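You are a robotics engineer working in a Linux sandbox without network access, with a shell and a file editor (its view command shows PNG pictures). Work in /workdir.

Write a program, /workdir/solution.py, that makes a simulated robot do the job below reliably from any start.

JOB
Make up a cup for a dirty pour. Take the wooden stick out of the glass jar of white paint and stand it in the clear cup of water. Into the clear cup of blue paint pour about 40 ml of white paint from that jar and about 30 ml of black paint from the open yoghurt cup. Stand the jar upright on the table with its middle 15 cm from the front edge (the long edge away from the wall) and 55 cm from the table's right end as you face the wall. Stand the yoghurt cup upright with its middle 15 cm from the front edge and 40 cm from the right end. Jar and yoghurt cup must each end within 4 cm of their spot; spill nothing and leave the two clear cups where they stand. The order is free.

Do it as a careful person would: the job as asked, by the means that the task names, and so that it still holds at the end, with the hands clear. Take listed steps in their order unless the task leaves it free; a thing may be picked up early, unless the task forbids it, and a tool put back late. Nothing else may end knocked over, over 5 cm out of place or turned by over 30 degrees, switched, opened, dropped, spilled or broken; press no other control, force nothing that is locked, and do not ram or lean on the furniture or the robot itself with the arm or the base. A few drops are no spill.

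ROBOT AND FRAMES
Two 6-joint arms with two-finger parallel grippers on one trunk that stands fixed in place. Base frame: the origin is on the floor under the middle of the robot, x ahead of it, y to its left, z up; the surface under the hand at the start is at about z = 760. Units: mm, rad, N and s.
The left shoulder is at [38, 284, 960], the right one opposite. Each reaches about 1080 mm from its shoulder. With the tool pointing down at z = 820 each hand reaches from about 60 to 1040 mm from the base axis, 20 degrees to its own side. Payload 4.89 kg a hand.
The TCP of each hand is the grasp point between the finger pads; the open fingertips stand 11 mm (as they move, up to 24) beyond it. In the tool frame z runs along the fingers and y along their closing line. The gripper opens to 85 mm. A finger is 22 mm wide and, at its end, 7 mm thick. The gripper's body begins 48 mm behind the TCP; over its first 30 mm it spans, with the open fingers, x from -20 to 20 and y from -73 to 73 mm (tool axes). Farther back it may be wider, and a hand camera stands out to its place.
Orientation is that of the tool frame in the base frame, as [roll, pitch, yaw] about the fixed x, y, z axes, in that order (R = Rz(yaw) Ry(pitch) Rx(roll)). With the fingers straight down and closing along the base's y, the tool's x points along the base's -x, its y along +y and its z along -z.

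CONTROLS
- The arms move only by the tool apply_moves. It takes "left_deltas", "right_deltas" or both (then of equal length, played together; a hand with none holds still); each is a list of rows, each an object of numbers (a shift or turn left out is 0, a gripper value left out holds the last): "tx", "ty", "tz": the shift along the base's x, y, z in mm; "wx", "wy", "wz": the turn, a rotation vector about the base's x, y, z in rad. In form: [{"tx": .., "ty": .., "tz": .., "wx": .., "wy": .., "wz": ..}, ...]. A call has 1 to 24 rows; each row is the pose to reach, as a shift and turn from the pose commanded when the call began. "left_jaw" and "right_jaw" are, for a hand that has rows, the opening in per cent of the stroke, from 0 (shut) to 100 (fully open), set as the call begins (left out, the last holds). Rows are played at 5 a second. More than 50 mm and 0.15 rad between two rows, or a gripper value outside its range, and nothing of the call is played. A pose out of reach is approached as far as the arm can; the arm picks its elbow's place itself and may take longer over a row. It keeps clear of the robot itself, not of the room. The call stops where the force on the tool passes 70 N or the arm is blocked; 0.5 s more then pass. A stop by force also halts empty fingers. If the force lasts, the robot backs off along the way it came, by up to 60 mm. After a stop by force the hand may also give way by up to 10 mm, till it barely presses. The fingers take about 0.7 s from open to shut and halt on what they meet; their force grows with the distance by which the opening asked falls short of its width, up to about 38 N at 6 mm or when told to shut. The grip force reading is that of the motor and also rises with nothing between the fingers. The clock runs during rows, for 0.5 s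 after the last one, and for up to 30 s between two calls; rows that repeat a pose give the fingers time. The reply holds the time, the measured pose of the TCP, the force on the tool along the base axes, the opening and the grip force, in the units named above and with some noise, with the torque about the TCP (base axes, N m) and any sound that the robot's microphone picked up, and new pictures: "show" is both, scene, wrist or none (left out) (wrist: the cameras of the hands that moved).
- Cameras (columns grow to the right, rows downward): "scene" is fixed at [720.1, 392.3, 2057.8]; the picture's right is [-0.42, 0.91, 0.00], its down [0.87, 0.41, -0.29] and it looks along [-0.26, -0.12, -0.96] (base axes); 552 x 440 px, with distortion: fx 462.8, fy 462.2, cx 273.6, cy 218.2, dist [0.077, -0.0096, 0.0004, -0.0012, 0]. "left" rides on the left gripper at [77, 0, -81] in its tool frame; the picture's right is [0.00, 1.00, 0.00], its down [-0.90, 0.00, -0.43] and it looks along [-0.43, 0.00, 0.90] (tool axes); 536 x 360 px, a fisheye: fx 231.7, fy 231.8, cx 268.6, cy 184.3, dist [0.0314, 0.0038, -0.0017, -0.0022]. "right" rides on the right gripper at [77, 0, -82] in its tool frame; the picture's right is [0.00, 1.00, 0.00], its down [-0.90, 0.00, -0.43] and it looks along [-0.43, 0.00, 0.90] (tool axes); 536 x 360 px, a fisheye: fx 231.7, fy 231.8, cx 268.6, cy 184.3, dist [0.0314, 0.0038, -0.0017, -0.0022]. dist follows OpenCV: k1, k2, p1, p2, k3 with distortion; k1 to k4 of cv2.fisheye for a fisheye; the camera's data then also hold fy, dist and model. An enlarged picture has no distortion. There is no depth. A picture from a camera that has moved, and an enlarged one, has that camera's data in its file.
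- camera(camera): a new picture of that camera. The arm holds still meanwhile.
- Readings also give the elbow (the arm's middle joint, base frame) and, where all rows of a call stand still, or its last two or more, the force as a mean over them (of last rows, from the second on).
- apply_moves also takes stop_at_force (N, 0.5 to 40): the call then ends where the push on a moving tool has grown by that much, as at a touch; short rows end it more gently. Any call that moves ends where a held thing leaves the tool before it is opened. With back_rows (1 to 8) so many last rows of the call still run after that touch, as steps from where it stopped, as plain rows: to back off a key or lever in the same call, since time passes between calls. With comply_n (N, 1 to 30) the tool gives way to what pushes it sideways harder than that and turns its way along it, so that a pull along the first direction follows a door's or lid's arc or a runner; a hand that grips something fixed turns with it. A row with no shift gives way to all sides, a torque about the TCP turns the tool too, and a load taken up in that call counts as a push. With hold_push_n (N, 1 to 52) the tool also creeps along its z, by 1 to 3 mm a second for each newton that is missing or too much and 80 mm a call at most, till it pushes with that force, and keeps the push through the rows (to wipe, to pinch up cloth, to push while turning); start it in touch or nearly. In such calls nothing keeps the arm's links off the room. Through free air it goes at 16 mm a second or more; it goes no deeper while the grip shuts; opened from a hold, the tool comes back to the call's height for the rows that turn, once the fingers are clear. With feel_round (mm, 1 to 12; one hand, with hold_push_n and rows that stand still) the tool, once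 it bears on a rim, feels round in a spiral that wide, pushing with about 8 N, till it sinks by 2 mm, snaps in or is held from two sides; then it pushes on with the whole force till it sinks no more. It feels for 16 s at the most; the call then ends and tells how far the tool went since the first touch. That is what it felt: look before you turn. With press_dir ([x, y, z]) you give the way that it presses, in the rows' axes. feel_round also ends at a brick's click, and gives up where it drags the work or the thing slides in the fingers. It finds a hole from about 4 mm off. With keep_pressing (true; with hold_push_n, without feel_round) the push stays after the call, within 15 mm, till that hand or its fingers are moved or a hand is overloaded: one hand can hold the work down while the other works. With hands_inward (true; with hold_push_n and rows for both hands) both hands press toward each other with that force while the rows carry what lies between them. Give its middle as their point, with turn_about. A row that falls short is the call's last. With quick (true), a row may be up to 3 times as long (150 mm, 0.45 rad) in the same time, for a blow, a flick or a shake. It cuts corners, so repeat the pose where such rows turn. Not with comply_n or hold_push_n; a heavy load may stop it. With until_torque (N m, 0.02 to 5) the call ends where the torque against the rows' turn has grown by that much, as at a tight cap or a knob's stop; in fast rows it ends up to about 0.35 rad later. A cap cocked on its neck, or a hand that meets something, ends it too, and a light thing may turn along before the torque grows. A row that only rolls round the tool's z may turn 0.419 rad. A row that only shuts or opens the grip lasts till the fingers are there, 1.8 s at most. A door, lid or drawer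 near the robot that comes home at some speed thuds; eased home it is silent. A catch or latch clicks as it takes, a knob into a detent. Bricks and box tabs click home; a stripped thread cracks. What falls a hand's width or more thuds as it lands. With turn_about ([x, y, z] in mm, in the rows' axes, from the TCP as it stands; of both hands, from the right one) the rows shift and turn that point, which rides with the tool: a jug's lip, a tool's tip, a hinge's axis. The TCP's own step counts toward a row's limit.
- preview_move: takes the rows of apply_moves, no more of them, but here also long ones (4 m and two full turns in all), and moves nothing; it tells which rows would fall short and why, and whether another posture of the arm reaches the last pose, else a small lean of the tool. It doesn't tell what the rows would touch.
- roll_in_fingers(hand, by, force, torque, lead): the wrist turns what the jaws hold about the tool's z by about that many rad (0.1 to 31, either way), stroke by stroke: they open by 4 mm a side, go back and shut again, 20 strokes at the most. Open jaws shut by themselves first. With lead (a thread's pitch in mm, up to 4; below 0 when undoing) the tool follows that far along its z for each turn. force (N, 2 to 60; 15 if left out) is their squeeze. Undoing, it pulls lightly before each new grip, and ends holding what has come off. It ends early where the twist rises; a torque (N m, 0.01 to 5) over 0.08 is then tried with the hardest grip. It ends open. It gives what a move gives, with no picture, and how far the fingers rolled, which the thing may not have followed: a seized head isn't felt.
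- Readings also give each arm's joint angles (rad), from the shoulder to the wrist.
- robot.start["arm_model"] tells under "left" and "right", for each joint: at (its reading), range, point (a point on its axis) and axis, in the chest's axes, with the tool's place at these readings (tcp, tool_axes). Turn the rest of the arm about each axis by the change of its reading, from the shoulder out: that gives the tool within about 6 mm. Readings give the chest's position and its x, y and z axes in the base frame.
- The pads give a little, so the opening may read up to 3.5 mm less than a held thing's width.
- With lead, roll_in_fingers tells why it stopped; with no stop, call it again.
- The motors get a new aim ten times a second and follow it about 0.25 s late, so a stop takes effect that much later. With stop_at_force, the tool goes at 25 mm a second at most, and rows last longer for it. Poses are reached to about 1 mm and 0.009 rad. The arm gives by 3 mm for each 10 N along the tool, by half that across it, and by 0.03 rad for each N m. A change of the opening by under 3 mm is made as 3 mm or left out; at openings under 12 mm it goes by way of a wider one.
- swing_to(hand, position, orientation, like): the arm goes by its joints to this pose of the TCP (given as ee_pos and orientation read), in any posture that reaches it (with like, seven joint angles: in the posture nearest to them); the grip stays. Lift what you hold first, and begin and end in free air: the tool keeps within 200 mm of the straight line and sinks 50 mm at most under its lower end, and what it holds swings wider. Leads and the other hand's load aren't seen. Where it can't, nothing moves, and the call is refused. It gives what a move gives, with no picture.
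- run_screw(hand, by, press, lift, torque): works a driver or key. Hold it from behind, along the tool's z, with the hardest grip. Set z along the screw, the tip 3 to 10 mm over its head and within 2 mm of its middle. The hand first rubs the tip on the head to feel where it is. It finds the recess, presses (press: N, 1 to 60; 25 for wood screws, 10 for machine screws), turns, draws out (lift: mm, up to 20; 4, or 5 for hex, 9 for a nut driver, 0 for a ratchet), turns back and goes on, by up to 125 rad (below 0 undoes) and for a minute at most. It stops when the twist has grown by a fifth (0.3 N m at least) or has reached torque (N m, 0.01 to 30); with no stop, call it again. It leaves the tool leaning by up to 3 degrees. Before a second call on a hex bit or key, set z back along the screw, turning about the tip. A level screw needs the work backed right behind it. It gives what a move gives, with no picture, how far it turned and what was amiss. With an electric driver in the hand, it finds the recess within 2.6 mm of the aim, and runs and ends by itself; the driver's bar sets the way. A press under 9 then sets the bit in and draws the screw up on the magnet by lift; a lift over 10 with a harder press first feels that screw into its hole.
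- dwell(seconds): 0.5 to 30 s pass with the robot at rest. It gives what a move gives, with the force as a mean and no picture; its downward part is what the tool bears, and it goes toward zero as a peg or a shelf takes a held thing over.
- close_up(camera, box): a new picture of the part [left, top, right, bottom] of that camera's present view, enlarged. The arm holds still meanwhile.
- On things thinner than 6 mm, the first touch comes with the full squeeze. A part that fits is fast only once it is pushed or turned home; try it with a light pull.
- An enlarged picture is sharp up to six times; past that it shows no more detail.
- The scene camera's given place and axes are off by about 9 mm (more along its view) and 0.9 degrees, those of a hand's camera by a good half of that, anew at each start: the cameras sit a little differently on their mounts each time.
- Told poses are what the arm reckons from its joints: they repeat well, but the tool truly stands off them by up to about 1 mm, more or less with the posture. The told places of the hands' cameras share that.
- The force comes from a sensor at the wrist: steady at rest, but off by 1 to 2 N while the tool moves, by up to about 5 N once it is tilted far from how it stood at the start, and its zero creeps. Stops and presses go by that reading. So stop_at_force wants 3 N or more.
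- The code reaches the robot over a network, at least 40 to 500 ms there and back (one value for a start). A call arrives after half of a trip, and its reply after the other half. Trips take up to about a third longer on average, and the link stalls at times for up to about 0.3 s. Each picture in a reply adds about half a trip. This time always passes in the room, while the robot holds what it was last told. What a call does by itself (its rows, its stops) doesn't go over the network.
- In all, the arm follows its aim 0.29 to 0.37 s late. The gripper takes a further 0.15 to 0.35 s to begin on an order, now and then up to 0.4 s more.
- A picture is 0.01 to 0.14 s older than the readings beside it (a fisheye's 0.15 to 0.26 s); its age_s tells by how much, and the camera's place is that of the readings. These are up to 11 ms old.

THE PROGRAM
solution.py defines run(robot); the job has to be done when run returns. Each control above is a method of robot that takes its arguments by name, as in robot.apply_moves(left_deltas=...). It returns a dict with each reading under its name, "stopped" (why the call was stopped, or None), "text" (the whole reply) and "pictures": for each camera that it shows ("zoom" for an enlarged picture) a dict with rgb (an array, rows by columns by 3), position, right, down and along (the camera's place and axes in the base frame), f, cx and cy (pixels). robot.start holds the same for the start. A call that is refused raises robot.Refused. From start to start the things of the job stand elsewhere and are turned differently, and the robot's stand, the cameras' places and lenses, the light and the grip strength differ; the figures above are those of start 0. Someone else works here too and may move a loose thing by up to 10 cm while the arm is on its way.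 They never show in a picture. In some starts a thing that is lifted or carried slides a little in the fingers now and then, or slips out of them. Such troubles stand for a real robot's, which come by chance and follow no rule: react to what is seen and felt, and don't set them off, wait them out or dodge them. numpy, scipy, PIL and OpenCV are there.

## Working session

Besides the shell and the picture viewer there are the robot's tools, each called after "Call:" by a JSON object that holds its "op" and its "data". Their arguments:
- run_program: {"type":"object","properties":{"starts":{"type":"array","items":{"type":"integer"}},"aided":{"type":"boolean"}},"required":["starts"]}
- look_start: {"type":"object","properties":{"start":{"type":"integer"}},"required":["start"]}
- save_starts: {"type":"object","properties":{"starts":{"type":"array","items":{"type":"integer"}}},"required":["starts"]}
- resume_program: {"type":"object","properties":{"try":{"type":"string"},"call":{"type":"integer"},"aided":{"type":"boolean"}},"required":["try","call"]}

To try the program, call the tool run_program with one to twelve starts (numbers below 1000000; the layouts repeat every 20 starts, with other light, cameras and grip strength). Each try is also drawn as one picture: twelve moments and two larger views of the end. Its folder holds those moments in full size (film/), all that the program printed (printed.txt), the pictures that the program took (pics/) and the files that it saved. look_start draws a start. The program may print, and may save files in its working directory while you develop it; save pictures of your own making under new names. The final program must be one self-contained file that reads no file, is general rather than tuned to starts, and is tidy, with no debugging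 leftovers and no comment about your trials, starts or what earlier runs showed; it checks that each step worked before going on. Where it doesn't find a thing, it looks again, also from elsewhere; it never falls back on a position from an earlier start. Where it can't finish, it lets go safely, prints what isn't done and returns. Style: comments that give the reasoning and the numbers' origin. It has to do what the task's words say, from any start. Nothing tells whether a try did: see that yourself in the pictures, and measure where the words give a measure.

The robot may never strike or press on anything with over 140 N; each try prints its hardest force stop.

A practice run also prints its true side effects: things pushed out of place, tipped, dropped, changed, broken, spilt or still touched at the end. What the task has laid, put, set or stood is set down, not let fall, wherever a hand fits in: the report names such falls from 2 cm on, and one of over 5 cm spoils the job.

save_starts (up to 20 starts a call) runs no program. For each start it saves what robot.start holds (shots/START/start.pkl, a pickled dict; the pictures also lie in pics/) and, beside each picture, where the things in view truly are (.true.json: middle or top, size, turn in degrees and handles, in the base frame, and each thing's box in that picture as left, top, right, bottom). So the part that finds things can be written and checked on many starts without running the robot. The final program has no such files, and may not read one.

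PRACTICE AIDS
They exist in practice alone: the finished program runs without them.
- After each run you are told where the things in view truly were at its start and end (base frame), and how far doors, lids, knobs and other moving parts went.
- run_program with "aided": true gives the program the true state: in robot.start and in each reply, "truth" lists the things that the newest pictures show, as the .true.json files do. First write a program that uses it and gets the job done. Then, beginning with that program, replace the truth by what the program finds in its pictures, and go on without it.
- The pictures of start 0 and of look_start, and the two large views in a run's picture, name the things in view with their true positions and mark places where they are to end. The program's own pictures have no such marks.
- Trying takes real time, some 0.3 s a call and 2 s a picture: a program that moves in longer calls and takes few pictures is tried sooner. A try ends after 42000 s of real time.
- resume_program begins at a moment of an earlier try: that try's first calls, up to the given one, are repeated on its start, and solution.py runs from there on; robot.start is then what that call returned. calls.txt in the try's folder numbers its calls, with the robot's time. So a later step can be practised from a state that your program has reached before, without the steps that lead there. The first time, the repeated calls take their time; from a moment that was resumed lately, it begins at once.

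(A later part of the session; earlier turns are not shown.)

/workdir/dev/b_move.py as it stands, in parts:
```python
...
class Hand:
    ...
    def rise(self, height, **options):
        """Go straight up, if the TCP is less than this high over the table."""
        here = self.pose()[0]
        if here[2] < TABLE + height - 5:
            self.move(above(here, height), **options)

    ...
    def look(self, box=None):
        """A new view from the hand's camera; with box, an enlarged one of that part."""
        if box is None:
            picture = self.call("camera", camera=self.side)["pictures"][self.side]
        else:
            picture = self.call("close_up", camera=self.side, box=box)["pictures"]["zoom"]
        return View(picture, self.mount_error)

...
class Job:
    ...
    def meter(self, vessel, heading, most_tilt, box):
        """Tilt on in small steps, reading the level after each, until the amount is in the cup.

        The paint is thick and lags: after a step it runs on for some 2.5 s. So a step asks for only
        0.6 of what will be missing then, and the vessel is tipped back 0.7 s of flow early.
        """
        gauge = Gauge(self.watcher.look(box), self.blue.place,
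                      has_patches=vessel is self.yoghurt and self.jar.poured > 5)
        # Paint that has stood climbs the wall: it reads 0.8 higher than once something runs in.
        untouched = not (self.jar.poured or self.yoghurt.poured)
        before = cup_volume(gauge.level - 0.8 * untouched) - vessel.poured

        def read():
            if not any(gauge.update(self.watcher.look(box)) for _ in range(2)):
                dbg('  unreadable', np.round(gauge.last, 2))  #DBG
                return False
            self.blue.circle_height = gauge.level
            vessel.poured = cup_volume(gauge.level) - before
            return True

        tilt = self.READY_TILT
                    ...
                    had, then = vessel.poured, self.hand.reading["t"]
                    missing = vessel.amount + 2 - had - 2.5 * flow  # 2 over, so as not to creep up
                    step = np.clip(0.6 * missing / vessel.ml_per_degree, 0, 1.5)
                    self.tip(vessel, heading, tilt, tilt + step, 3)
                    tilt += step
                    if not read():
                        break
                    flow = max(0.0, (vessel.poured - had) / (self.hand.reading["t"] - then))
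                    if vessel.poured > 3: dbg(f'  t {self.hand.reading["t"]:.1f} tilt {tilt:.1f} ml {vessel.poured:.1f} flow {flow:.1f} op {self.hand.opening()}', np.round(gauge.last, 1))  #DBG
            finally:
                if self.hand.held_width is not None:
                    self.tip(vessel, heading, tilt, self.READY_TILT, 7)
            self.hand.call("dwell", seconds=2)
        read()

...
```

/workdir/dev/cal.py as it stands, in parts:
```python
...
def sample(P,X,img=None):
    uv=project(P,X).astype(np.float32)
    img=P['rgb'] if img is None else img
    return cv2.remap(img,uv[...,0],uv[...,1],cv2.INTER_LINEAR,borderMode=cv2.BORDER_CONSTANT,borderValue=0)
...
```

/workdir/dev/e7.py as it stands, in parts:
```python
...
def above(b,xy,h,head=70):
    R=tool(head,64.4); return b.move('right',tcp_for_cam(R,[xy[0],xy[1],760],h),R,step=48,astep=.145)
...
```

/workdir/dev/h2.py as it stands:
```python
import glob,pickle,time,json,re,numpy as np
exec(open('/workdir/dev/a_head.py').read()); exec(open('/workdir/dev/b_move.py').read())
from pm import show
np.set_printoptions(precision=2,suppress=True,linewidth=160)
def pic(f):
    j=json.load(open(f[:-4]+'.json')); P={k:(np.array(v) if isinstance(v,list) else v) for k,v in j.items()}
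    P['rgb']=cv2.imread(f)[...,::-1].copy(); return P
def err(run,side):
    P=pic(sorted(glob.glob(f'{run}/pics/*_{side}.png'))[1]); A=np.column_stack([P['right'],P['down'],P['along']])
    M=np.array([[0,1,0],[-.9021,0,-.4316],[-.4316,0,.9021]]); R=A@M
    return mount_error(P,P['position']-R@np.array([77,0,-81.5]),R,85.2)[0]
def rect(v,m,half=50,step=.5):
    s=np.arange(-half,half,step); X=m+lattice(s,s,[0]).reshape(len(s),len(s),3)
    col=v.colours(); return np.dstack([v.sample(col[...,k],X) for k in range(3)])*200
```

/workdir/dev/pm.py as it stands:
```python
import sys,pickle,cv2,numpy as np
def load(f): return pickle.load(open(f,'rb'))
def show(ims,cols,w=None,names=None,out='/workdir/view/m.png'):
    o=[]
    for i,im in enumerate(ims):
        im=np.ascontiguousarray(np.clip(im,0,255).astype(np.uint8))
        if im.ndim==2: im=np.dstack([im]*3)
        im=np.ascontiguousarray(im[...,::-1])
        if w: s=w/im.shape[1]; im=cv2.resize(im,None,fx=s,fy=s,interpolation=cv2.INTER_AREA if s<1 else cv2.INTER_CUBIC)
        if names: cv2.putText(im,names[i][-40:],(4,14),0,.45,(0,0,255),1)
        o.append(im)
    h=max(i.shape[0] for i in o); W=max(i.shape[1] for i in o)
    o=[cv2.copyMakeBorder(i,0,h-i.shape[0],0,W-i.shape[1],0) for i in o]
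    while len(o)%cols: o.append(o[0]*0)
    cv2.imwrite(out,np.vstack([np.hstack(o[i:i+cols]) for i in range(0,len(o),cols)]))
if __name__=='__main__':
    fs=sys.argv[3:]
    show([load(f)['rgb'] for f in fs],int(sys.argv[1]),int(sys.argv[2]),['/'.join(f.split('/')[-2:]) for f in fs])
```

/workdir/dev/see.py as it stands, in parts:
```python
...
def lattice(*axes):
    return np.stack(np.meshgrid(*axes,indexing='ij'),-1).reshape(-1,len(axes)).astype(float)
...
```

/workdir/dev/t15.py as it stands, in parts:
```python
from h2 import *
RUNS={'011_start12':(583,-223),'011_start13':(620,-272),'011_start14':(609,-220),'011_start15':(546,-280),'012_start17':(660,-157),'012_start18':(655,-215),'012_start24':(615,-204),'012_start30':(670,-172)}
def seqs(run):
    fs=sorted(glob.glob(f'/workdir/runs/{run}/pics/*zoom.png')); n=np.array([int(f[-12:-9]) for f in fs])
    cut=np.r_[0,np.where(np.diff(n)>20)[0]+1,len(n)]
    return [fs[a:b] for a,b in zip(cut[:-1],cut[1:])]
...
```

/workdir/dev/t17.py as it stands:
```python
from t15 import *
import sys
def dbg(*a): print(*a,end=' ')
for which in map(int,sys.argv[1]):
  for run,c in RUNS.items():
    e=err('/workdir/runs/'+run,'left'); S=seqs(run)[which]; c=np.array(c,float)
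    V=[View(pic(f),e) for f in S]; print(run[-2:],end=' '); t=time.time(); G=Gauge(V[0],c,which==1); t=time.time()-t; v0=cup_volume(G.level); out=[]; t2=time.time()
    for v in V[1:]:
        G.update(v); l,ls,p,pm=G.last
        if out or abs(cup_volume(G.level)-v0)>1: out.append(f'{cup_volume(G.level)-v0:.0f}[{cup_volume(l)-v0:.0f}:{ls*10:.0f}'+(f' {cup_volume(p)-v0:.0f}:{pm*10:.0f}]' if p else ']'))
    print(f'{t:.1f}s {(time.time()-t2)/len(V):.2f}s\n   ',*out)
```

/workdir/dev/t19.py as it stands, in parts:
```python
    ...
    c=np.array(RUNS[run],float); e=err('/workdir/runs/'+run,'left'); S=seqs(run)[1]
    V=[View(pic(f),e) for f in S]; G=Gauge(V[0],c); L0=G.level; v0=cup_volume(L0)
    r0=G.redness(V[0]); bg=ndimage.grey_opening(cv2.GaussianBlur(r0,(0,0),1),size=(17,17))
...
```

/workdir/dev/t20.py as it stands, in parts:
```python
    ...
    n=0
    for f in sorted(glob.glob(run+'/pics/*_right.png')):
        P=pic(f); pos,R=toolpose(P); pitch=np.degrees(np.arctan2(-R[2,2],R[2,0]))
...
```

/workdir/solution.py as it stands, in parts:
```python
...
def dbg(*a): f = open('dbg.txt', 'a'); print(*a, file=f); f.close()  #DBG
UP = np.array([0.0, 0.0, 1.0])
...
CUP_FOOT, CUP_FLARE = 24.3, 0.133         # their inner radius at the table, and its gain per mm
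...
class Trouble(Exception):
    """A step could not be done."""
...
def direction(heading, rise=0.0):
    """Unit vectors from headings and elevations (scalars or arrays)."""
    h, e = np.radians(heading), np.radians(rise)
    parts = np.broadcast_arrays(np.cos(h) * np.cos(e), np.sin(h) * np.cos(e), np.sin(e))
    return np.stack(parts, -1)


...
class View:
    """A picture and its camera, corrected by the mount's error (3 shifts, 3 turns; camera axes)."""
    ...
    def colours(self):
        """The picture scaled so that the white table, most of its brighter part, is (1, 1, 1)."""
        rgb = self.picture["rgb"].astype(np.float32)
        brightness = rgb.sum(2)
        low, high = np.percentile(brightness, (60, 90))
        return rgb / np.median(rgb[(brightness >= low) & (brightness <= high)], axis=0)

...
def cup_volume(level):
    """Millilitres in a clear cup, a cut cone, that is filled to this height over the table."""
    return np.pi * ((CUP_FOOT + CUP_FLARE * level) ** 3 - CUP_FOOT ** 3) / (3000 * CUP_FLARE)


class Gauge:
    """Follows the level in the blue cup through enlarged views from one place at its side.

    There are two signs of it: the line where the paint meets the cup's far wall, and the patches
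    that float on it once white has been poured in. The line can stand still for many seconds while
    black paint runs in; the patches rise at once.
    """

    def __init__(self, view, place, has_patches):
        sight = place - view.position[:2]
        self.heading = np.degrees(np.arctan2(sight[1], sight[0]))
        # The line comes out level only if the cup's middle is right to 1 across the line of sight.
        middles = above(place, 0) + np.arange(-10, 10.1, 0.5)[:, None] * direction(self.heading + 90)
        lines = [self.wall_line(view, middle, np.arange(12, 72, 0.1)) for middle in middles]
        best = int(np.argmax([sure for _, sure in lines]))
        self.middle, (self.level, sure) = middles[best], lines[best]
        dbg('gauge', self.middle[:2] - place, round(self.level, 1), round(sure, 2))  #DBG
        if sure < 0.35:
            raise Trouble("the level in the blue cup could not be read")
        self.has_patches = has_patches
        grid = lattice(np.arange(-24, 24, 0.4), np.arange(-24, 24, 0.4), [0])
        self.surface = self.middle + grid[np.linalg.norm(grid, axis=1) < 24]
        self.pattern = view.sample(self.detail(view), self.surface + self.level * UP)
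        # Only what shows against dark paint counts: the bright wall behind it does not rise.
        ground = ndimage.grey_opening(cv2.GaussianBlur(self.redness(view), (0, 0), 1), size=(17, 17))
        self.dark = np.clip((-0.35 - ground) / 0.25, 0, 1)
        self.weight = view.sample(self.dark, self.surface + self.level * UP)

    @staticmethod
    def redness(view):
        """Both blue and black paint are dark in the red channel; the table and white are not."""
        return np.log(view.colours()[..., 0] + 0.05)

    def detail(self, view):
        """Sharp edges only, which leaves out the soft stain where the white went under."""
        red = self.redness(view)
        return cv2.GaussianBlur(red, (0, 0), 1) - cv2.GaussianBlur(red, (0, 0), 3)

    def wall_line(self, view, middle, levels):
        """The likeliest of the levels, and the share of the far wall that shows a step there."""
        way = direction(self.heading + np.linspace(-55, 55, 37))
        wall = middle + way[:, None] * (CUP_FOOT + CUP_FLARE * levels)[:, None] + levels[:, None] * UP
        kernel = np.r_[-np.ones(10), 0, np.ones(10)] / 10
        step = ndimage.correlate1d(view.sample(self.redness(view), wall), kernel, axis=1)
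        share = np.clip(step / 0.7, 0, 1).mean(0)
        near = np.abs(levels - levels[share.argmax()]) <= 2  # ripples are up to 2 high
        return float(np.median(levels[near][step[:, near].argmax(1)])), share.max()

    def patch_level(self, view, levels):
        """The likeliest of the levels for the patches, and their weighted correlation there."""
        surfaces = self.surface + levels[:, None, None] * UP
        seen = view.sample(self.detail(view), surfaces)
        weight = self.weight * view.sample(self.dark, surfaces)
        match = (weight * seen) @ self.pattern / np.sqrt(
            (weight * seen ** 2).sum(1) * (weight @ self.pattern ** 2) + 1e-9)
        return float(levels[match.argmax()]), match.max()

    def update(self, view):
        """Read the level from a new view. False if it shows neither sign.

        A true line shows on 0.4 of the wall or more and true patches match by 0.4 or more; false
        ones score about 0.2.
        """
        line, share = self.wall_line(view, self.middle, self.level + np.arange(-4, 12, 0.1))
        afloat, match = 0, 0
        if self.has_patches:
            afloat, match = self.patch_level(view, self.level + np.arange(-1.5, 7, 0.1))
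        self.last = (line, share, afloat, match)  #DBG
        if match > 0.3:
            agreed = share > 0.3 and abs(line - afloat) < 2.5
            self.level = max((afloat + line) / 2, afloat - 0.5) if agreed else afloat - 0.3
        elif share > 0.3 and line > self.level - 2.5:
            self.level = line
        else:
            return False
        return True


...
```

View /workdir/runs/013_start20/film.png

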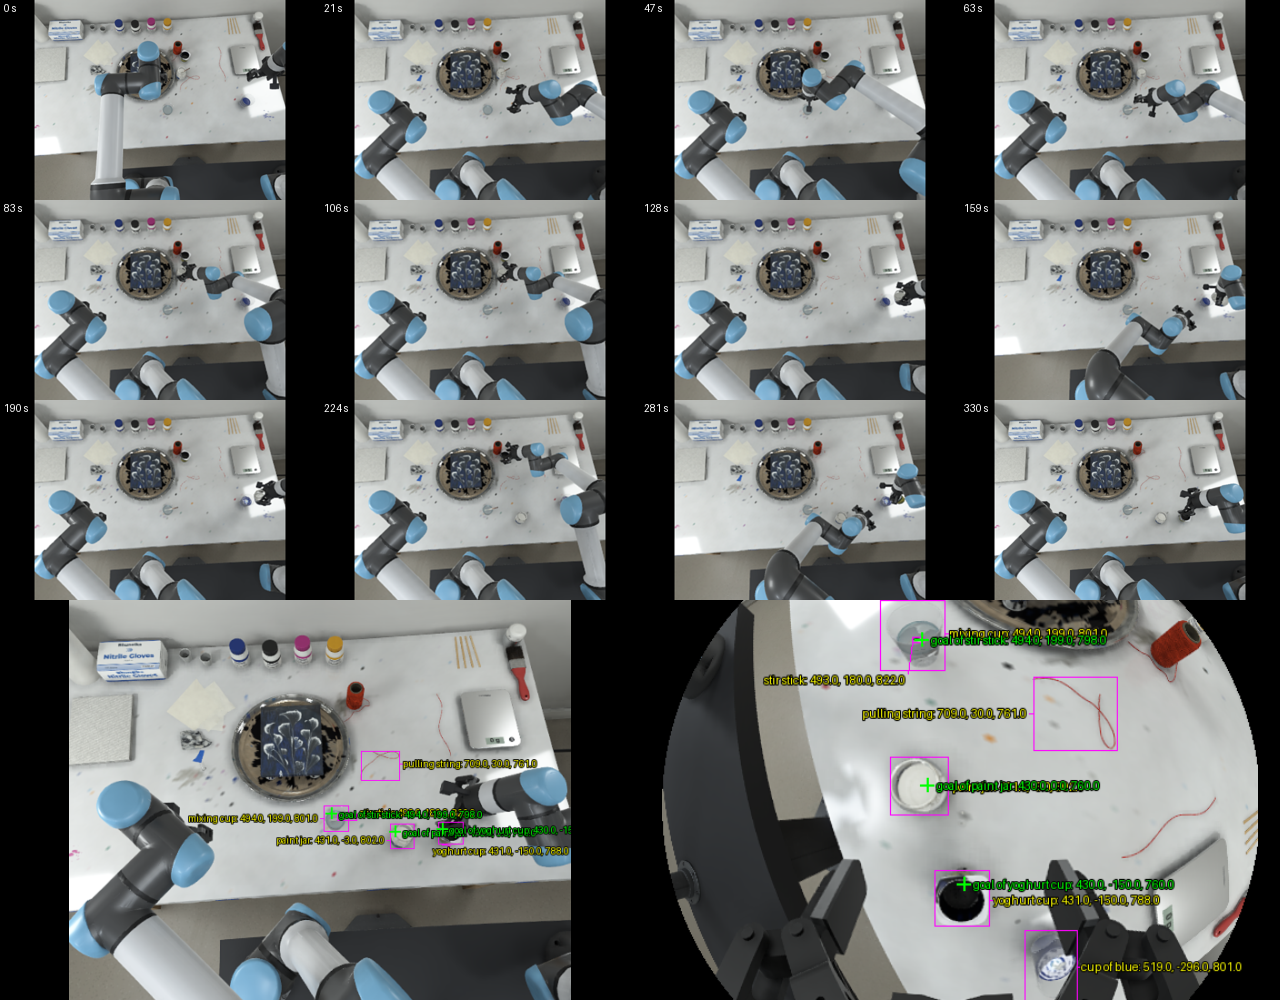

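```bash
cd /workdir/dev; cat > chk.py <<'EOF'
# per run: zoom before white, mid white, after white, mid black, after black; plus rectified top view round the blue cup at the end
from t15 import *
import sys
rows=[]
for run in sys.argv[1:]:
    run=run.rstrip('/').split('/')[-1]; S=seqs(run); W,B=S[0],S[-1]
    fs=[W[0],W[-4],W[-1],B[-4],B[-1]]
    ims=[cv2.resize(pic(f)['rgb'],(300,300),interpolation=cv2.INTER_AREA) for f in fs]
    cv2.putText(ims[0],run,(4,16),0,.55,(255,0,0),1)
    rows.append(np.hstack(ims))
show([np.vstack(rows)],1)
EOF
python3 chk.py ../runs/013_*; cd ..; for r in runs/013_*; do echo $r; grep 'settled\|unread\|gauge\|hold' $r/dbg.txt | cut -c1-90; done
```

```text
runs/013_start20
hold [-1.1  0.7 -2.1] 0.6 64.0 total 0.1 -2.1 pitch 49.0
hold [-0.2 -0.7 -0.4] 0.57 64.0 total -0.6 -2.5 pitch 49.5
gauge [0.4 0.3] 35.0 0.8
  settled 49.1 41.7
hold [-0.2  0.1  0.3] 0.56 64.0 total -0.5 -2.2 pitch 49.5
hold [-0.1  0.3 -3.2] 0.77 61.6 total 0.2 -3.2 pitch 49
hold [-0.2 -0.2  0.1] 0.77 61.6 total -0.1 -3.2 pitch 49
gauge [-0.4 -0.3] 49.9 0.72
  settled 59.4 29.9
hold [ 0.7  1.6 -0.6] 0.77 61.2 total 1.6 -3.8 pitch 49
runs/013_start21
hold [ 0.3 -0.  -1.4] 0.59 64.4 total 0.1 -1.4 pitch 49.0
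hold [-0.2  0.1 -0.2] 0.57 64.4 total 0.1 -1.6 pitch 49.0
gauge [2.6 1.6] 32.1 0.8
  settled 46.3 40.9
hold [-0.2 -0.6  0.1] 0.52 64.4 total -0.5 -1.5 pitch 49.4
hold [ 0.1  0.1 -3.1] 0.77 61.0 total 0.1 -3.1 pitch 49
hold [ 0.6 -0.3 -0.1] 0.77 61.0 total 0.1 -3.2 pitch 49
gauge [3.  1.8] 46.4 0.63
  settled 56.8 31.7
hold [0.1 0.5 1. ] 0.77 61.0 total 0.6 -2.2 pitch 49
runs/013_start22
hold [-0.7  0.6 -0.2] 0.46 64.4 total 0.2 -0.2 pitch 49.0
hold [-0.1 -0.3 -0.5] 0.43 64.4 total -0.1 -0.8 pitch 49.1
gauge [-0.8 -0.5] 32.6 0.89
  settled 46.8 41.1
hold [0.1 0.  0.3] 0.46 64.4 total -0.1 -0.5 pitch 49.1
hold [-0.7 -1.  -3.4] 0.77 61.9 total -1.2 -3.4 pitch 49
hold [-0.2 -0.1  0.1] 0.77 61.9 total -1.3 -3.3 pitch 49
gauge [-1.3 -0.8] 47.5 0.78
  settled 57.8 31.7
hold [0.6 1.1 0.5] 0.77 61.9 total -0.0 -2.7 pitch 49
runs/013_start38
hold [-0.7  0.4  0.1] 0.59 64.5 total 0.1 0.1 pitch 49.0
hold [-0.3 -0.4 -0.3] 0.56 64.5 total -0.4 -0.2 pitch 49.4
gauge [-2.1 -1.3] 38.1 0.7
  settled 50.8 38.6
hold [ 0.1  0.2 -0.4] 0.58 64.5 total -0.2 -0.5 pitch 49.2
hold [ 0.4  1.5 -0.7] 0.77 62.5 total 1.5 -0.7 pitch 49
hold [-0.3  0.   0.8] 0.77 62.5 total 1.4 0.1 pitch 49
gauge [-2.6 -1.6] 51.8 0.67
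  settled 61.5 30.9
hold [ 1.  -0.   0.3] 0.77 62.5 total 1.7 0.4 pitch 49
```

View /workdir/view/m.png

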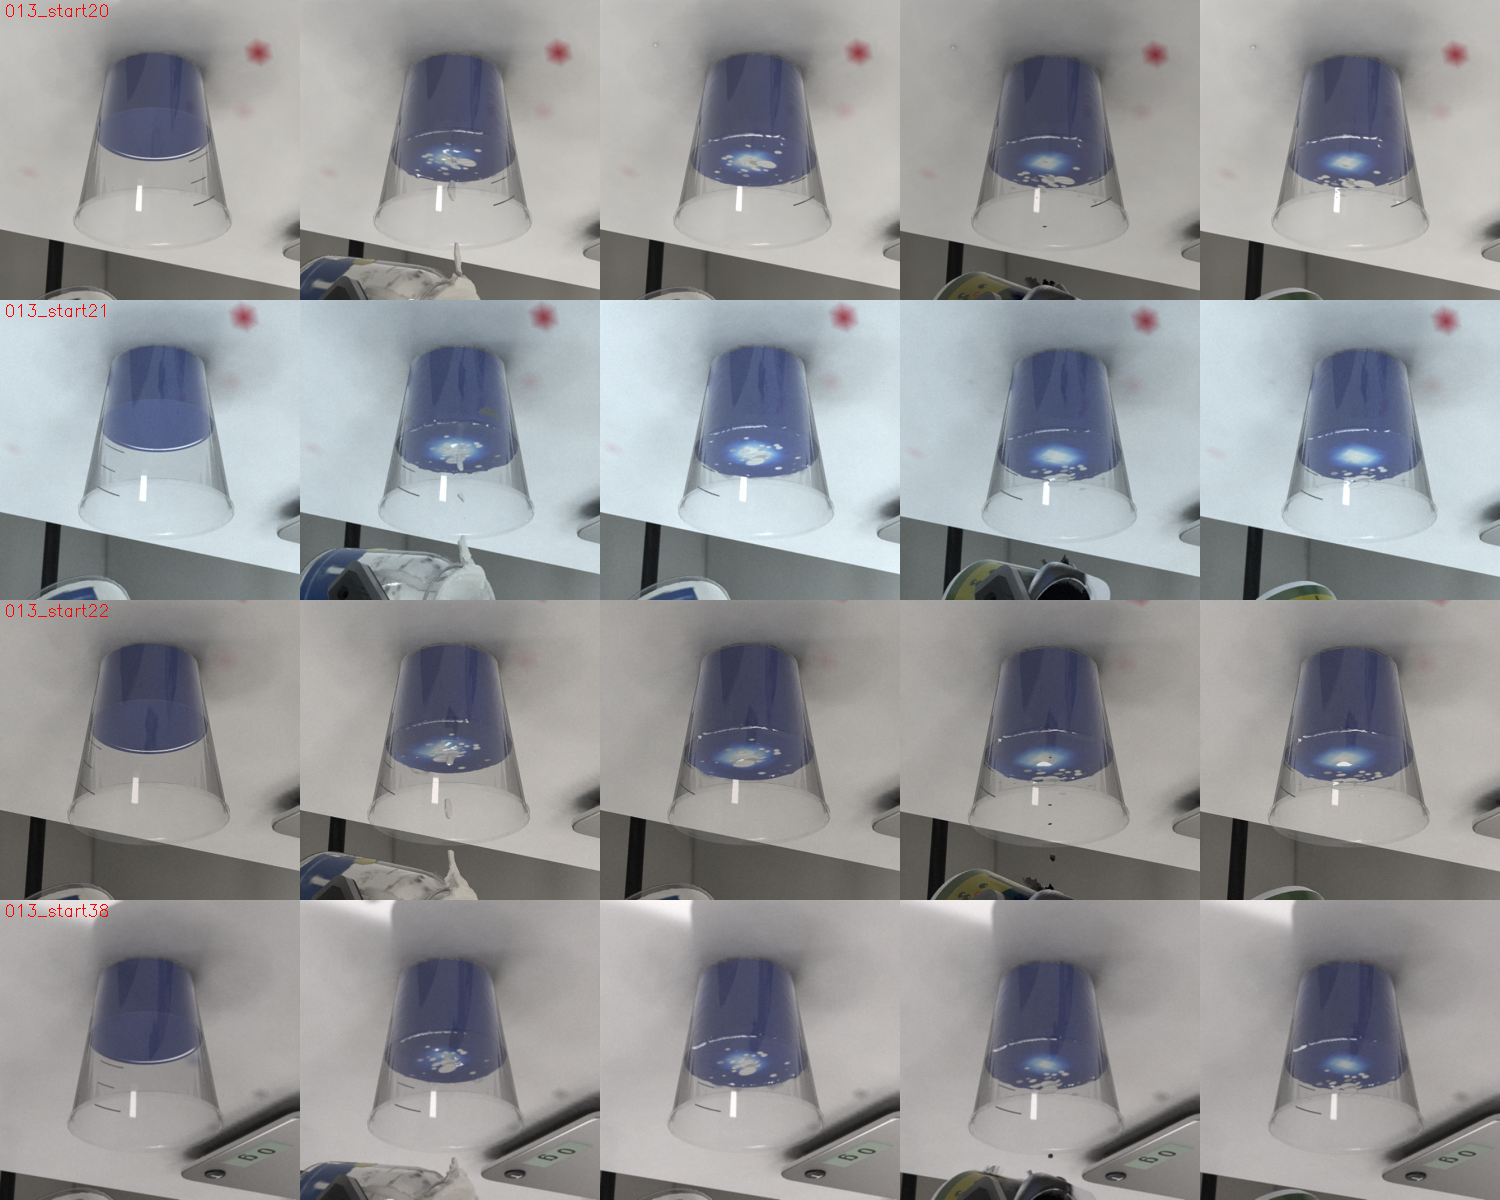

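```bash
cd /workdir/dev; cat > chk2.py <<'EOF'
# rectified top views at the end: blue cup (from the last views that show it)
from h2 import *
import sys
out=[];names=[]
for run in sys.argv[1:]:
    e=err(run,'right'); d=open(run+'/dbg.txt').read()
    c=np.array([float(x) for x in re.search(r"blue paint', array\(\[\s*([-\d.]+),\s*([-\d.]+)",d).groups()])
    L=float(re.findall(r'settled ([\d.]+)',d)[-1])
    fs=sorted(glob.glob(run+'/pics/*_right.png'))[-5:]
    for f in fs:
        v=View(pic(f),e); out.append(rect(v,above(c,L),70,.5)); names.append(f[-26:].replace('/pics',''))
show(out,5,300,names)
EOF
python3 chk2.py ../runs/013_*
```

```text
(no output)
```

View /workdir/view/m.png

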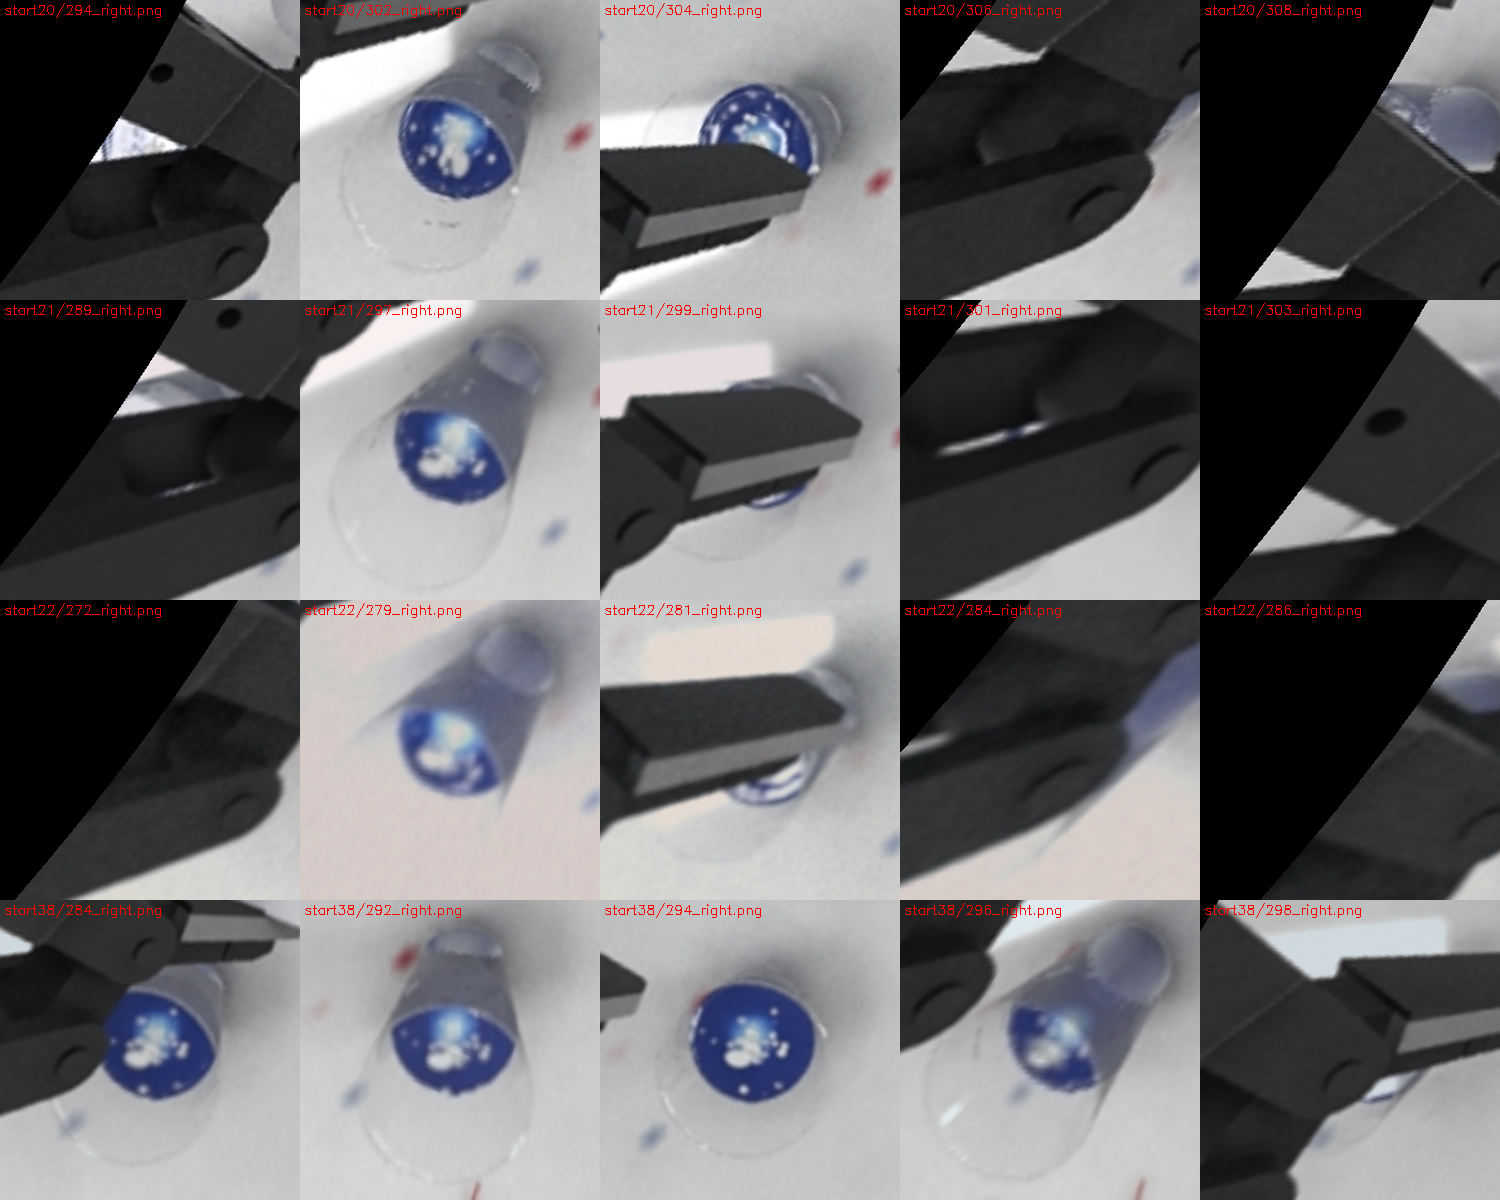

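```bash
cd /workdir/dev; python3 - <<'EOF'
s=open('t15.py').read()
s=s.replace("'012_start30':(670,-172)}","'012_start30':(670,-172),'013_start20':(518,-296),'013_start21':(590,-260),'013_start22':(602,-326),'013_start38':(655,-215)}")
open('t15.py','w').write(s)
EOF
cat > t24.py <<'EOF'
from t15 import *
def dbg(*a): pass
for run,c in RUNS.items():
    e=err('/workdir/runs/'+run,'left'); S=seqs(run)[0]; c=np.array(c,float)
    V=[View(pic(f),e) for f in S]; G=Gauge(V[0],c,False); out=[]; L0=G.level
    for a,b in zip(V[:-1],V[1:]):
        La=G.level
        G.pattern=a.sample(G.detail(a),G.surface+La*UP)
        ground = ndimage.grey_opening(cv2.GaussianBlur(G.redness(a), (0, 0), 1), size=(17, 17))
        G.dark=np.clip((-0.35-ground)/.25,0,1); G.weight=a.sample(G.dark,G.surface+La*UP)
        p,m=G.patch_level(b,La+np.arange(-1.5,7,.1)); G.update(b)
        if out or abs(G.level-L0)>.5: out.append(f'{G.level-La:.1f}/{p-La:.1f}:{m*10:.0f}')
    print(run[-2:],*out)
EOF
python3 t24.py
```

```text
12 -1.0/1.7:3 2.4/0.7:1 1.3/1.9:6 1.3/2.1:6 2.4/2.1:3 1.8/2.0:4 1.6/1.3:6 0.4/0.0:8 1.3/1.0:5 0.1/0.9:6 1.4/0.9:7 -0.1/-1.0:7 -0.1/-0.1:10
13 -1.0/1.1:3 2.5/2.7:2 1.6/1.9:7 1.4/2.1:7 3.2/2.2:7 1.5/1.7:8 1.2/1.4:7 1.1/1.1:9 1.1/0.0:9 0.5/1.3:9 -0.2/-1.1:9 0.0/0.0:10
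14 1.3/0.1:3 1.3/2.1:4 2.3/2.2:4 2.4/1.9:3 1.6/2.2:5 1.2/1.4:5 1.3/1.1:5 1.1/1.1:5 0.3/0.4:7 -0.1/-1.2:7 0.0/0.0:10
15 -2.0/-0.1:9 2.0/0.0:6 0.0/0.0:9 -0.1/0.0:9 0.1/0.1:9 0.0/0.0:9 0.0/0.0:9 0.0/0.0:9 -0.1/0.0:9 0.1/0.1:9 -0.1/0.0:9 0.0/0.1:9 0.0/0.0:9 0.0/0.0:9 0.1/0.1:9 -0.1/0.0:9 0.1/0.0:9 0.0/0.0:9 -0.1/0.0:9 0.0/0.0:9 0.1/0.1:9 0.0/0.0:9 0.0/0.0:9 0.0/0.0:9 -0.1/0.0:9 0.1/0.1:9 -0.1/0.0:9 0.0/0.0:9 0.0/0.0:9 1.4/2.3:1 2.7/3.6:6 3.1/2.5:7 1.9/1.9:5 1.1/1.5:6 1.5/1.1:8 -1.2/0.1:9 -0.1/-0.1:10 0.0/0.0:10 2.5/0.7:7 0.0/0.1:7 0.2/0.0:9 0.0/0.0:10 0.0/0.0:10
17 -1.1/1.1:3 1.3/1.5:2 2.4/1.8:4 1.3/1.5:8 2.3/2.6:5 2.4/2.0:5 1.7/1.9:7 1.2/1.4:9 1.2/1.2:9 1.3/1.0:9 0.1/-0.5:8
18 1.3/0.9:2 1.1/1.6:6 1.5/2.3:7 3.3/1.7:7 1.6/2.3:5 1.3/1.4:7 2.0/1.5:8 0.2/-0.1:9 1.3/1.4:7 0.2/1.1:8 1.6/0.1:8
24 -1.1/0.0:6 1.2/0.0:4 1.4/0.0:3 2.4/2.0:4 1.8/2.1:4 2.0/2.1:5 2.4/0.0:3 1.6/2.3:6 1.1/1.3:5 1.3/1.1:7 1.1/-0.3:8
30 1.3/2.8:1 1.6/1.4:8 0.9/1.9:8 2.6/2.2:7 1.2/0.0:7 1.3/2.1:8 1.3/1.3:9 1.3/1.6:9 1.1/1.0:8 1.3/1.0:8 0.9/1.1:10 0.3/-0.8:10
20 2.0/0.0:7 0.1/0.0:10 0.0/0.0:10 0.0/0.0:10 -0.1/0.0:10 -0.2/0.0:10 -1.8/0.0:10 2.1/-0.1:7 -0.1/-0.1:10 -0.2/0.0:10 0.3/0.1:10 -0.1/0.0:10 0.1/0.0:10 0.0/0.0:10 -0.1/0.0:10 0.1/0.0:10 0.0/0.0:10 -0.1/-0.1:10 0.0/0.1:10 0.0/0.0:10 -0.2/0.0:10 0.2/0.1:10 0.1/0.0:10 0.0/0.0:10 0.0/0.0:10 -0.1/2.7:3 2.7/6.9:2 2.1/2.5:7 2.0/2.1:7 2.2/1.9:8 1.2/1.5:9 1.4/1.6:9 1.1/0.9:9 1.3/0.9:9 0.0/-0.7:8
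21 -1.2/0.9:7 1.3/0.4:2 1.3/0.6:2 1.3/2.1:4 1.3/1.8:6 3.4/2.2:8 1.6/1.8:9 1.2/1.2:8 1.1/0.7:8 0.6/1.4:6 0.8/0.9:8 1.2/0.6:9 0.4/-0.6:8
22 2.4/3.1:2 1.7/2.4:8 2.7/1.8:7 2.1/2.2:6 1.6/2.1:8 2.3/2.1:8 1.5/1.2:8 0.0/-0.5:7
38 2.8/5.6:2 1.3/2.8:8 3.6/2.0:7 1.5/1.9:8 1.1/0.6:7 1.1/1.4:8 1.2/0.0:9 0.3/0.0:9
```

```bash
cd /workdir/dev; python3 - <<'EOF'
s=open('a_head.py').read()
i=s.index('class Gauge:')
s=s[:i]+'''class Gauge:
    """Follows the level in the blue cup through enlarged views from one place at its side.

    There are two signs of it: the line where the paint meets the cup's far wall, and the patches
    that float on it once white has been poured in. The line can stand still while paint trickles
    in; the patches rise at once, so they carry the reading on from where the line last moved.
    """

    def __init__(self, view, place):
        sight = place - view.position[:2]
        self.heading = np.degrees(np.arctan2(sight[1], sight[0]))
        # The line comes out level only if the cup's middle is right to 1 across the line of sight.
        middles = above(place, 0) + np.arange(-10, 10.1, 0.5)[:, None] * direction(self.heading + 90)
        lines = [self.wall_line(view, middle, np.arange(12, 72, 0.1)) for middle in middles]
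        best = int(np.argmax([share for _, share in lines]))
        self.middle, (self.level, share) = middles[best], lines[best]
        dbg('gauge', self.middle[:2] - place, round(self.level, 1), round(share, 2))  #DBG
        if share < 0.35:
            raise Trouble("the level in the blue cup could not be read")
        grid = lattice(np.arange(-24, 24, 0.5), np.arange(-24, 24, 0.5), [0])
        self.surface = self.middle + grid[np.linalg.norm(grid, axis=1) < 24]
        self.note_patches(view, self.level)

    @staticmethod
    def redness(view):
        """Both blue and black paint are dark in the red channel; the table and white are not."""
        return np.log(view.colours()[..., 0] + 0.05)

    def detail(self, view):
        """Sharp edges only, which leaves out the soft stain where the white went under."""
        red = self.redness(view)
        return cv2.GaussianBlur(red, (0, 0), 1) - cv2.GaussianBlur(red, (0, 0), 3)

    def wall_line(self, view, middle, levels):
        """The likeliest of the levels, and the share of the far wall that shows a step there."""
        way = direction(self.heading + np.linspace(-55, 55, 37))
        wall = middle + way[:, None] * (CUP_FOOT + CUP_FLARE * levels)[:, None] + levels[:, None] * UP
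        profile = ndimage.grey_opening(view.sample(self.redness(view), wall), size=(1, 21))  # no glints
        step = ndimage.correlate1d(profile, np.r_[-np.ones(10), 0, np.ones(10)] / 10, axis=1)
        share = np.clip(step / 0.7, 0, 1).mean(0)
        near = np.abs(levels - levels[share.argmax()]) <= 2  # ripples are up to 2 high
        return float(np.median(levels[near][step[:, near].argmax(1)])), share.max()

    def note_patches(self, view, line):
        """Keep the patches' pattern. Only what shows against dark paint counts, since the marks
        and glints on the bright wall behind don't rise."""
        ground = ndimage.grey_opening(cv2.GaussianBlur(self.redness(view), (0, 0), 1), size=(17, 17))
        self.line, self.dark = line, np.clip((-0.35 - ground) / 0.25, 0, 1)
        self.pattern = view.sample(self.detail(view), self.surface + line * UP)
        self.weight = view.sample(self.dark, self.surface + line * UP)

    def patch_level(self, view, levels):
        """The likeliest of the levels for the patches, and their weighted correlation there."""
        surfaces = self.surface + levels[:, None, None] * UP
        seen = view.sample(self.detail(view), surfaces)
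        weight = self.weight * view.sample(self.dark, surfaces)
        match = (weight * seen) @ self.pattern / np.sqrt(
            (weight * seen ** 2).sum(1) * (weight @ self.pattern ** 2) + 1e-9)
        return float(levels[match.argmax()]), match.max()

    def update(self, view):
        """Read the level from a new view. False if it shows neither sign.

        A true line shows on over 0.4 of the wall and true patches match by over 0.4; false ones
        reach 0.3. The two agree to 2.5 while the line follows.
        """
        line, share = self.wall_line(view, self.middle, self.level + np.arange(-4, 12, 0.1))
        afloat, match = self.patch_level(view, self.level + np.arange(-1.5, 7, 0.1))
        self.last = (line, share, afloat, match)  #DBG
        patches_seen = match > 0.37
        line_seen = share > 0.33 and line > (afloat if patches_seen else self.level) - 2.5
        if line_seen and abs(line - self.line) > 0.7:
            self.level = (line + afloat) / 2 if patches_seen and line < afloat + 1.5 else line
            self.note_patches(view, line)
        elif patches_seen:
            self.level = afloat
        return line_seen or patches_seen
'''
open('a_head.py','w').write(s)
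t=open('t17.py').read().replace('Gauge(V[0],c,which==1)','Gauge(V[0],c)').replace("G.update(v); l,ls,p,pm=G.last","ok=G.update(v); l,ls,p,pm=G.last\n        if not ok: out.append('!!')")
open('t17.py','w').write(t)
EOF
python3 t17.py 10
```

```text
12 0.7s 0.15s
    4[1:5 4:5] 6[5:7 7:5] 8[7:7 9:5] 10[10:6 8:2] 13[11:7 13:6] 14[14:8 12:3] 18[18:6 19:5] 20[18:8 20:7] 22[21:7 24:8] 21[22:8 21:10] 25[25:7 24:7] 25[26:8 25:9] 23[26:8 23:8] 23[26:8 23:8]
13 0.8s 0.16s
    3[0:6 3:10] 6[0:6 6:9] 12[9:4 14:7] 14[14:6 9:6] 14[15:6 14:8] 18[17:7 18:7] 18[19:7 18:8] 20[19:7 20:7] 23[22:7 24:7] 22[23:6 22:9] 25[26:7 24:7] 26[26:7 26:8] 25[26:7 25:8] 25[26:7 25:8]
14 0.7s 0.16s
    2[3:5 0:7] 10[4:6 10:4] 10[7:6 12:4] 7[7:7 7:6] 11[11:7 12:5] 14[14:6 14:4] 16[15:7 16:5] 19[19:7 19:7] 20[22:8 19:8] 27[23:8 27:7] 27[24:5 27:7] 28[27:8 29:7] 27[27:8 27:8] 25[27:8 25:7] 25[27:8 25:7]
15 0.7s 0.15s
    4[0:5 4:7] 8[0:5 8:6] 11[0:5 11:6] 14[1:5 14:6] 19[17:6 20:8] 20[21:6 20:7] 21[21:8 21:6] 24[24:6 24:7] 25[25:8 25:8] 28[25:8 28:7] 28[28:7 28:6] 28[29:8 28:8] 31[29:7 31:7] 28[29:7 28:8] 28[30:7 28:8]
17 0.7s 0.16s
    3[0:7 3:10] 5[0:7 5:10] 7[0:7 7:9] 10[-0:6 10:8] 11[0:5 11:8] 16[1:5 16:8] 18[43:1 18:7] 20[43:1 20:7] 26[25:7 27:8] 23[26:8 23:7]
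18 0.7s 0.16s
    2[0:7 2:10] 5[1:7 5:9] 5[0:6 5:9] 9[0:7 9:8] 12[1:6 12:7] 14[1:5 14:7] 18[39:1 18:7] 17[38:1 17:7]
24 0.8s 0.17s
    6[0:7 6:7] 9[0:6 9:6] 12[-0:7 12:6] 17[2:2 17:5] 19[8:3 19:4] 21[19:8 23:7] 21[20:7 21:8] 22[23:7 20:9] 23[24:8 23:9] 27[24:8 27:7] 27[27:9 27:8] 32[28:8 32:7] 32[28:7 32:7] 33[28:8 33:8] 32[30:9 33:7] 29[32:6 29:9]
30 0.6s 0.15s
    7[0:6 7:9] 11[0:6 11:8] 14[1:5 14:8] 17[40:1 17:7] 20[39:1 20:7] 22[40:1 22:6] 25[40:1 25:5] 27[40:1 27:5] 30[39:1 30:5] 30[40:1 30:5] 34[40:1 34:6] 36[40:1 36:6] 41[39:7 42:5] 39[39:7 39:10]
20 0.7s 0.16s
    2[0:7 2:9] 5[-0:7 5:9] 5[0:7 5:9] 11[0:6 11:8] 13[1:5 13:8] 16[4:1 16:8] 19[42:1 19:8] 22[42:1 22:8] 24[43:1 24:8] 24[43:1 24:8] 28[40:1 28:7] 31[43:1 31:7] 31[43:1 31:7]
21 0.8s 0.17s
    3[0:6 3:9] 6[0:6 6:7] 9[0:6 9:7] 12[0:6 12:6] 14[2:2 14:6] 14[41:1 14:5] 19[41:1 19:6] 21[41:1 21:6] 23[42:1 23:7] 26[43:1 26:7] 26[41:1 26:7] 29[42:1 29:7] 30[42:1 30:7] 29[42:1 29:7] 33[42:1 33:7] 33[42:1 33:7]
22 0.8s 0.18s
    1[0:8 1:9] 6[0:8 6:8] 10[0:7 10:7] 14[0:7 14:7] 17[5:1 17:7] 20[8:0 20:7] 20[12:0 20:6] 25[12:0 25:7] 27[16:0 27:6] 29[18:0 29:6] 29[20:0 29:6] 29[20:0 29:6] 33[22:0 33:6] 33[24:0 33:6]
38 0.7s 0.18s
    4[-0:6 4:9] 7[-0:6 7:7] 9[-1:6 9:7] 9[-1:6 9:7] 14[-1:6 14:6] 17[47:1 17:6] 19[46:1 19:7] 21[47:1 21:7] 21[45:1 21:7] 26[47:1 26:6] 28[46:1 28:6] 28[47:1 28:6] 28[47:1 28:6] 31[46:1 31:6] 31[48:1 31:7]
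12 0.8s 0.18s
    -3[-3:6 4:3] 4[4:6 -1:1] 8[7:7 9:6] 12[11:6 13:6] 17[17:7 17:3] 23[22:7 23:4] 26[27:7 26:6] 27[28:7 27:8] 31[32:7 30:6] 34[32:6 34:6] 37[36:6 37:7] 33[36:5 33:7] 33[35:5 33:7]
13 0.7s 0.18s
    -3[-3:7 3:3] 4[4:7 5:2] 9[8:6 9:7] 13[12:6 14:7] 20[21:7 18:7] 26[25:6 26:8] 29[29:6 30:7] 32[32:7 32:9] 34[35:7 32:9] 39[37:5 39:9] 36[36:6 36:10] 36[36:6 36:10]
14 0.8s 0.17s
    4[4:6 0:3] 8[7:7 9:4] 13[13:5 13:4] 20[20:5 18:3] 25[24:7 26:5] 28[28:7 28:5] 31[32:7 31:5] 35[35:7 35:5] 36[36:6 36:7] 33[35:5 33:6] 33[35:6 33:6]
15 0.6s 0.15s
    4[4:6 6:1] 12[11:6 13:6] 19[20:6 17:7] 25[24:7 25:5] 28[28:7 29:6] 31[32:7 31:8] 34[36:5 32:9] 35[35:5 35:10] 35[35:5 35:10] 37[35:6 37:7] 38[35:7 38:8] 37[36:4 37:9] 38[36:4 38:9] 37[36:4 37:9]
17 0.6s 0.15s
    -3[-3:7 3:3] 1[1:6 1:2] 6[7:6 5:4] 11[10:7 11:8] 17[17:4 17:5] 23[23:6 23:5] 28[28:7 28:7] 32[32:7 32:9] 35[35:7 35:9] 38[39:6 38:9] 37[39:6 37:9]
18 0.6s 0.14s
    7[1:6 7:6] 4[4:5 3:2] 8[7:6 8:6] 12[11:6 13:7] 20[20:6 16:7] 25[24:6 26:5] 28[28:7 29:7] 33[34:5 32:8] 34[35:6 34:9] 38[39:5 38:8] 42[38:6 42:8] 43[43:5 42:9]
24 0.6s 0.16s
    -1[-3:7 0:6] 0[0:6 -3:4] 4[4:6 0:3] 10[11:6 9:4] 16[16:4 17:4] 22[21:7 22:5] 28[28:7 21:3] 34[33:6 35:6] 36[36:6 36:5] 39[40:6 39:7] 41[43:6 39:8]
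30 0.7s 0.17s
    2[-1:6 2:7] 2[1:7 5:3] 4[4:6 -1:1] 8[8:6 8:8] 12[10:6 13:8] 17[17:5 16:7] 19[21:7 17:7] 25[24:6 27:8] 28[28:6 28:9] 32[31:6 32:9] 34[35:7 34:8] 38[38:6 38:8] 41[41:6 41:10] 39[42:6 39:10]
20 0.8s 0.18s
    7[7:7 -3:1] 14[13:6 14:7] 19[18:7 19:7] 24[25:7 24:8] 29[28:7 29:9] 33[32:7 33:9] 35[35:7 35:9] 39[39:6 38:9] 37[39:6 37:8]
21 0.8s 0.19s
    4[4:6 2:2] 8[7:6 9:4] 11[11:7 12:6] 18[20:6 16:8] 25[24:7 25:9] 28[28:7 28:8] 30[31:7 30:8] 35[32:7 35:6] 36[35:6 37:6] 37[38:6 37:9] 37[39:5 37:8]
22 0.8s 0.20s
    5[0:7 5:4] 6[6:7 2:1] 12[11:7 13:8] 17[18:8 16:7] 24[23:7 24:6] 29[28:8 29:8] 34[34:8 34:8] 38[39:7 38:8] 37[39:7 37:7]
38 0.9s 0.18s
    8[8:6 2:1] 13[11:7 16:8] 21[21:7 17:7] 26[25:7 27:8] 28[29:7 27:7] 33[33:6 33:8] 34[36:6 33:9] 36[37:5 36:9]
```

```bash
cd /workdir/dev; python3 - <<'EOF'
s=open('a_head.py').read()
s=s.replace("def __init__(self, view, place):\n        sight","def __init__(self, view, place, untouched):\n        sight")
s=s.replace('''        self.note_patches(view, self.level)

''','''        self.note_patches(view, self.level)
        if untouched:  # no patches yet, and the paint climbs the wall by 1.4 till something runs in
            self.weight, self.level = 0 * self.weight, self.level - 1.4

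''')
s=s.replace('''        elif patches_seen:
            self.level = afloat
''','''        elif patches_seen:
            self.level = max(afloat, self.line)
''')
open('a_head.py','w').write(s)
s=open('b_move.py').read()
s=s.replace('''        gauge = Gauge(self.watcher.look(box), self.blue.place,
                      has_patches=vessel is self.yoghurt and self.jar.poured > 5)
        # Paint that has stood climbs the wall: it reads 0.8 higher than once something runs in.
        untouched = not (self.jar.poured or self.yoghurt.poured)
        before = cup_volume(gauge.level - 0.8 * untouched) - vessel.poured
''','''        untouched = not (self.jar.poured or self.yoghurt.poured)
        gauge = Gauge(self.watcher.look(box), self.blue.place, untouched)
        before = cup_volume(gauge.level) - vessel.poured
''')
s=s.replace("if vessel.poured > 3: dbg","if vessel.poured > 0.5: dbg")
open('b_move.py','w').write(s)
t=open('t17.py').read().replace('Gauge(V[0],c)','Gauge(V[0],c,which==0)')
t=t.replace("out.append(f'{cup_volume(G.level)-v0:.0f}[","out.append(f'{cup_volume(G.level)-v0:.0f}' if len(sys.argv)<3 else f'{cup_volume(G.level)-v0:.0f}[").replace("+(f' {cup_volume(p)-v0:.0f}:{pm*10:.0f}]' if p else ']'))","+f' {cup_volume(p)-v0:.0f}:{pm*10:.0f}]')").replace("print(f'{t:.1f}s {(time.time()-t2)/len(V):.2f}s\\n   ',*out)","print(*out)")
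open('t17.py','w').write(t)
EOF
python3 t17.py 10
```

```text
12 4 6 8 10 13 14 18 20 22 22 25 25 25 25
13 3 6 12 14 14 18 18 20 23 22 25 26 26 26
14 2 10 10 7 11 14 16 19 20 27 27 28 27 27 27
15 4 8 11 14 19 20 21 24 24 28 28 28 31 28 28
17 3 5 7 10 11 16 18 20 26 25
18 2 5 5 9 12 14 18 17
24 6 9 12 17 19 21 21 22 23 27 27 32 32 33 32 30
30 7 11 14 17 20 22 25 27 30 30 34 36 41 39
20 2 5 5 11 13 16 19 22 24 24 28 31 31
21 3 6 9 12 14 14 19 21 23 26 26 29 30 29 33 33
22 1 6 10 14 17 20 20 25 27 29 29 29 33 33
38 4 7 9 9 14 17 19 21 21 26 28 28 28 31 31
12 1 7 12 16 21 26 30 31 34 38 40 39 39
13 1 8 12 17 23 29 33 36 37 43 39 40
14 7 12 17 24 29 32 35 39 40 39 39
15 7 16 22 28 32 35 37 39 39 41 41 41 41 41
17 4 10 14 21 27 32 35 39 42 42
18 7 11 16 24 29 32 37 38 42 45 46
24 4 8 14 20 25 32 37 40 43 45
30 7 11 15 20 23 29 31 35 38 41 45 45
20 11 17 22 28 32 36 39 42 43
21 4 7 12 15 22 28 31 34 38 40 41 42
22 10 15 20 27 32 38 42 42
38 12 17 25 30 32 37 38 40
```

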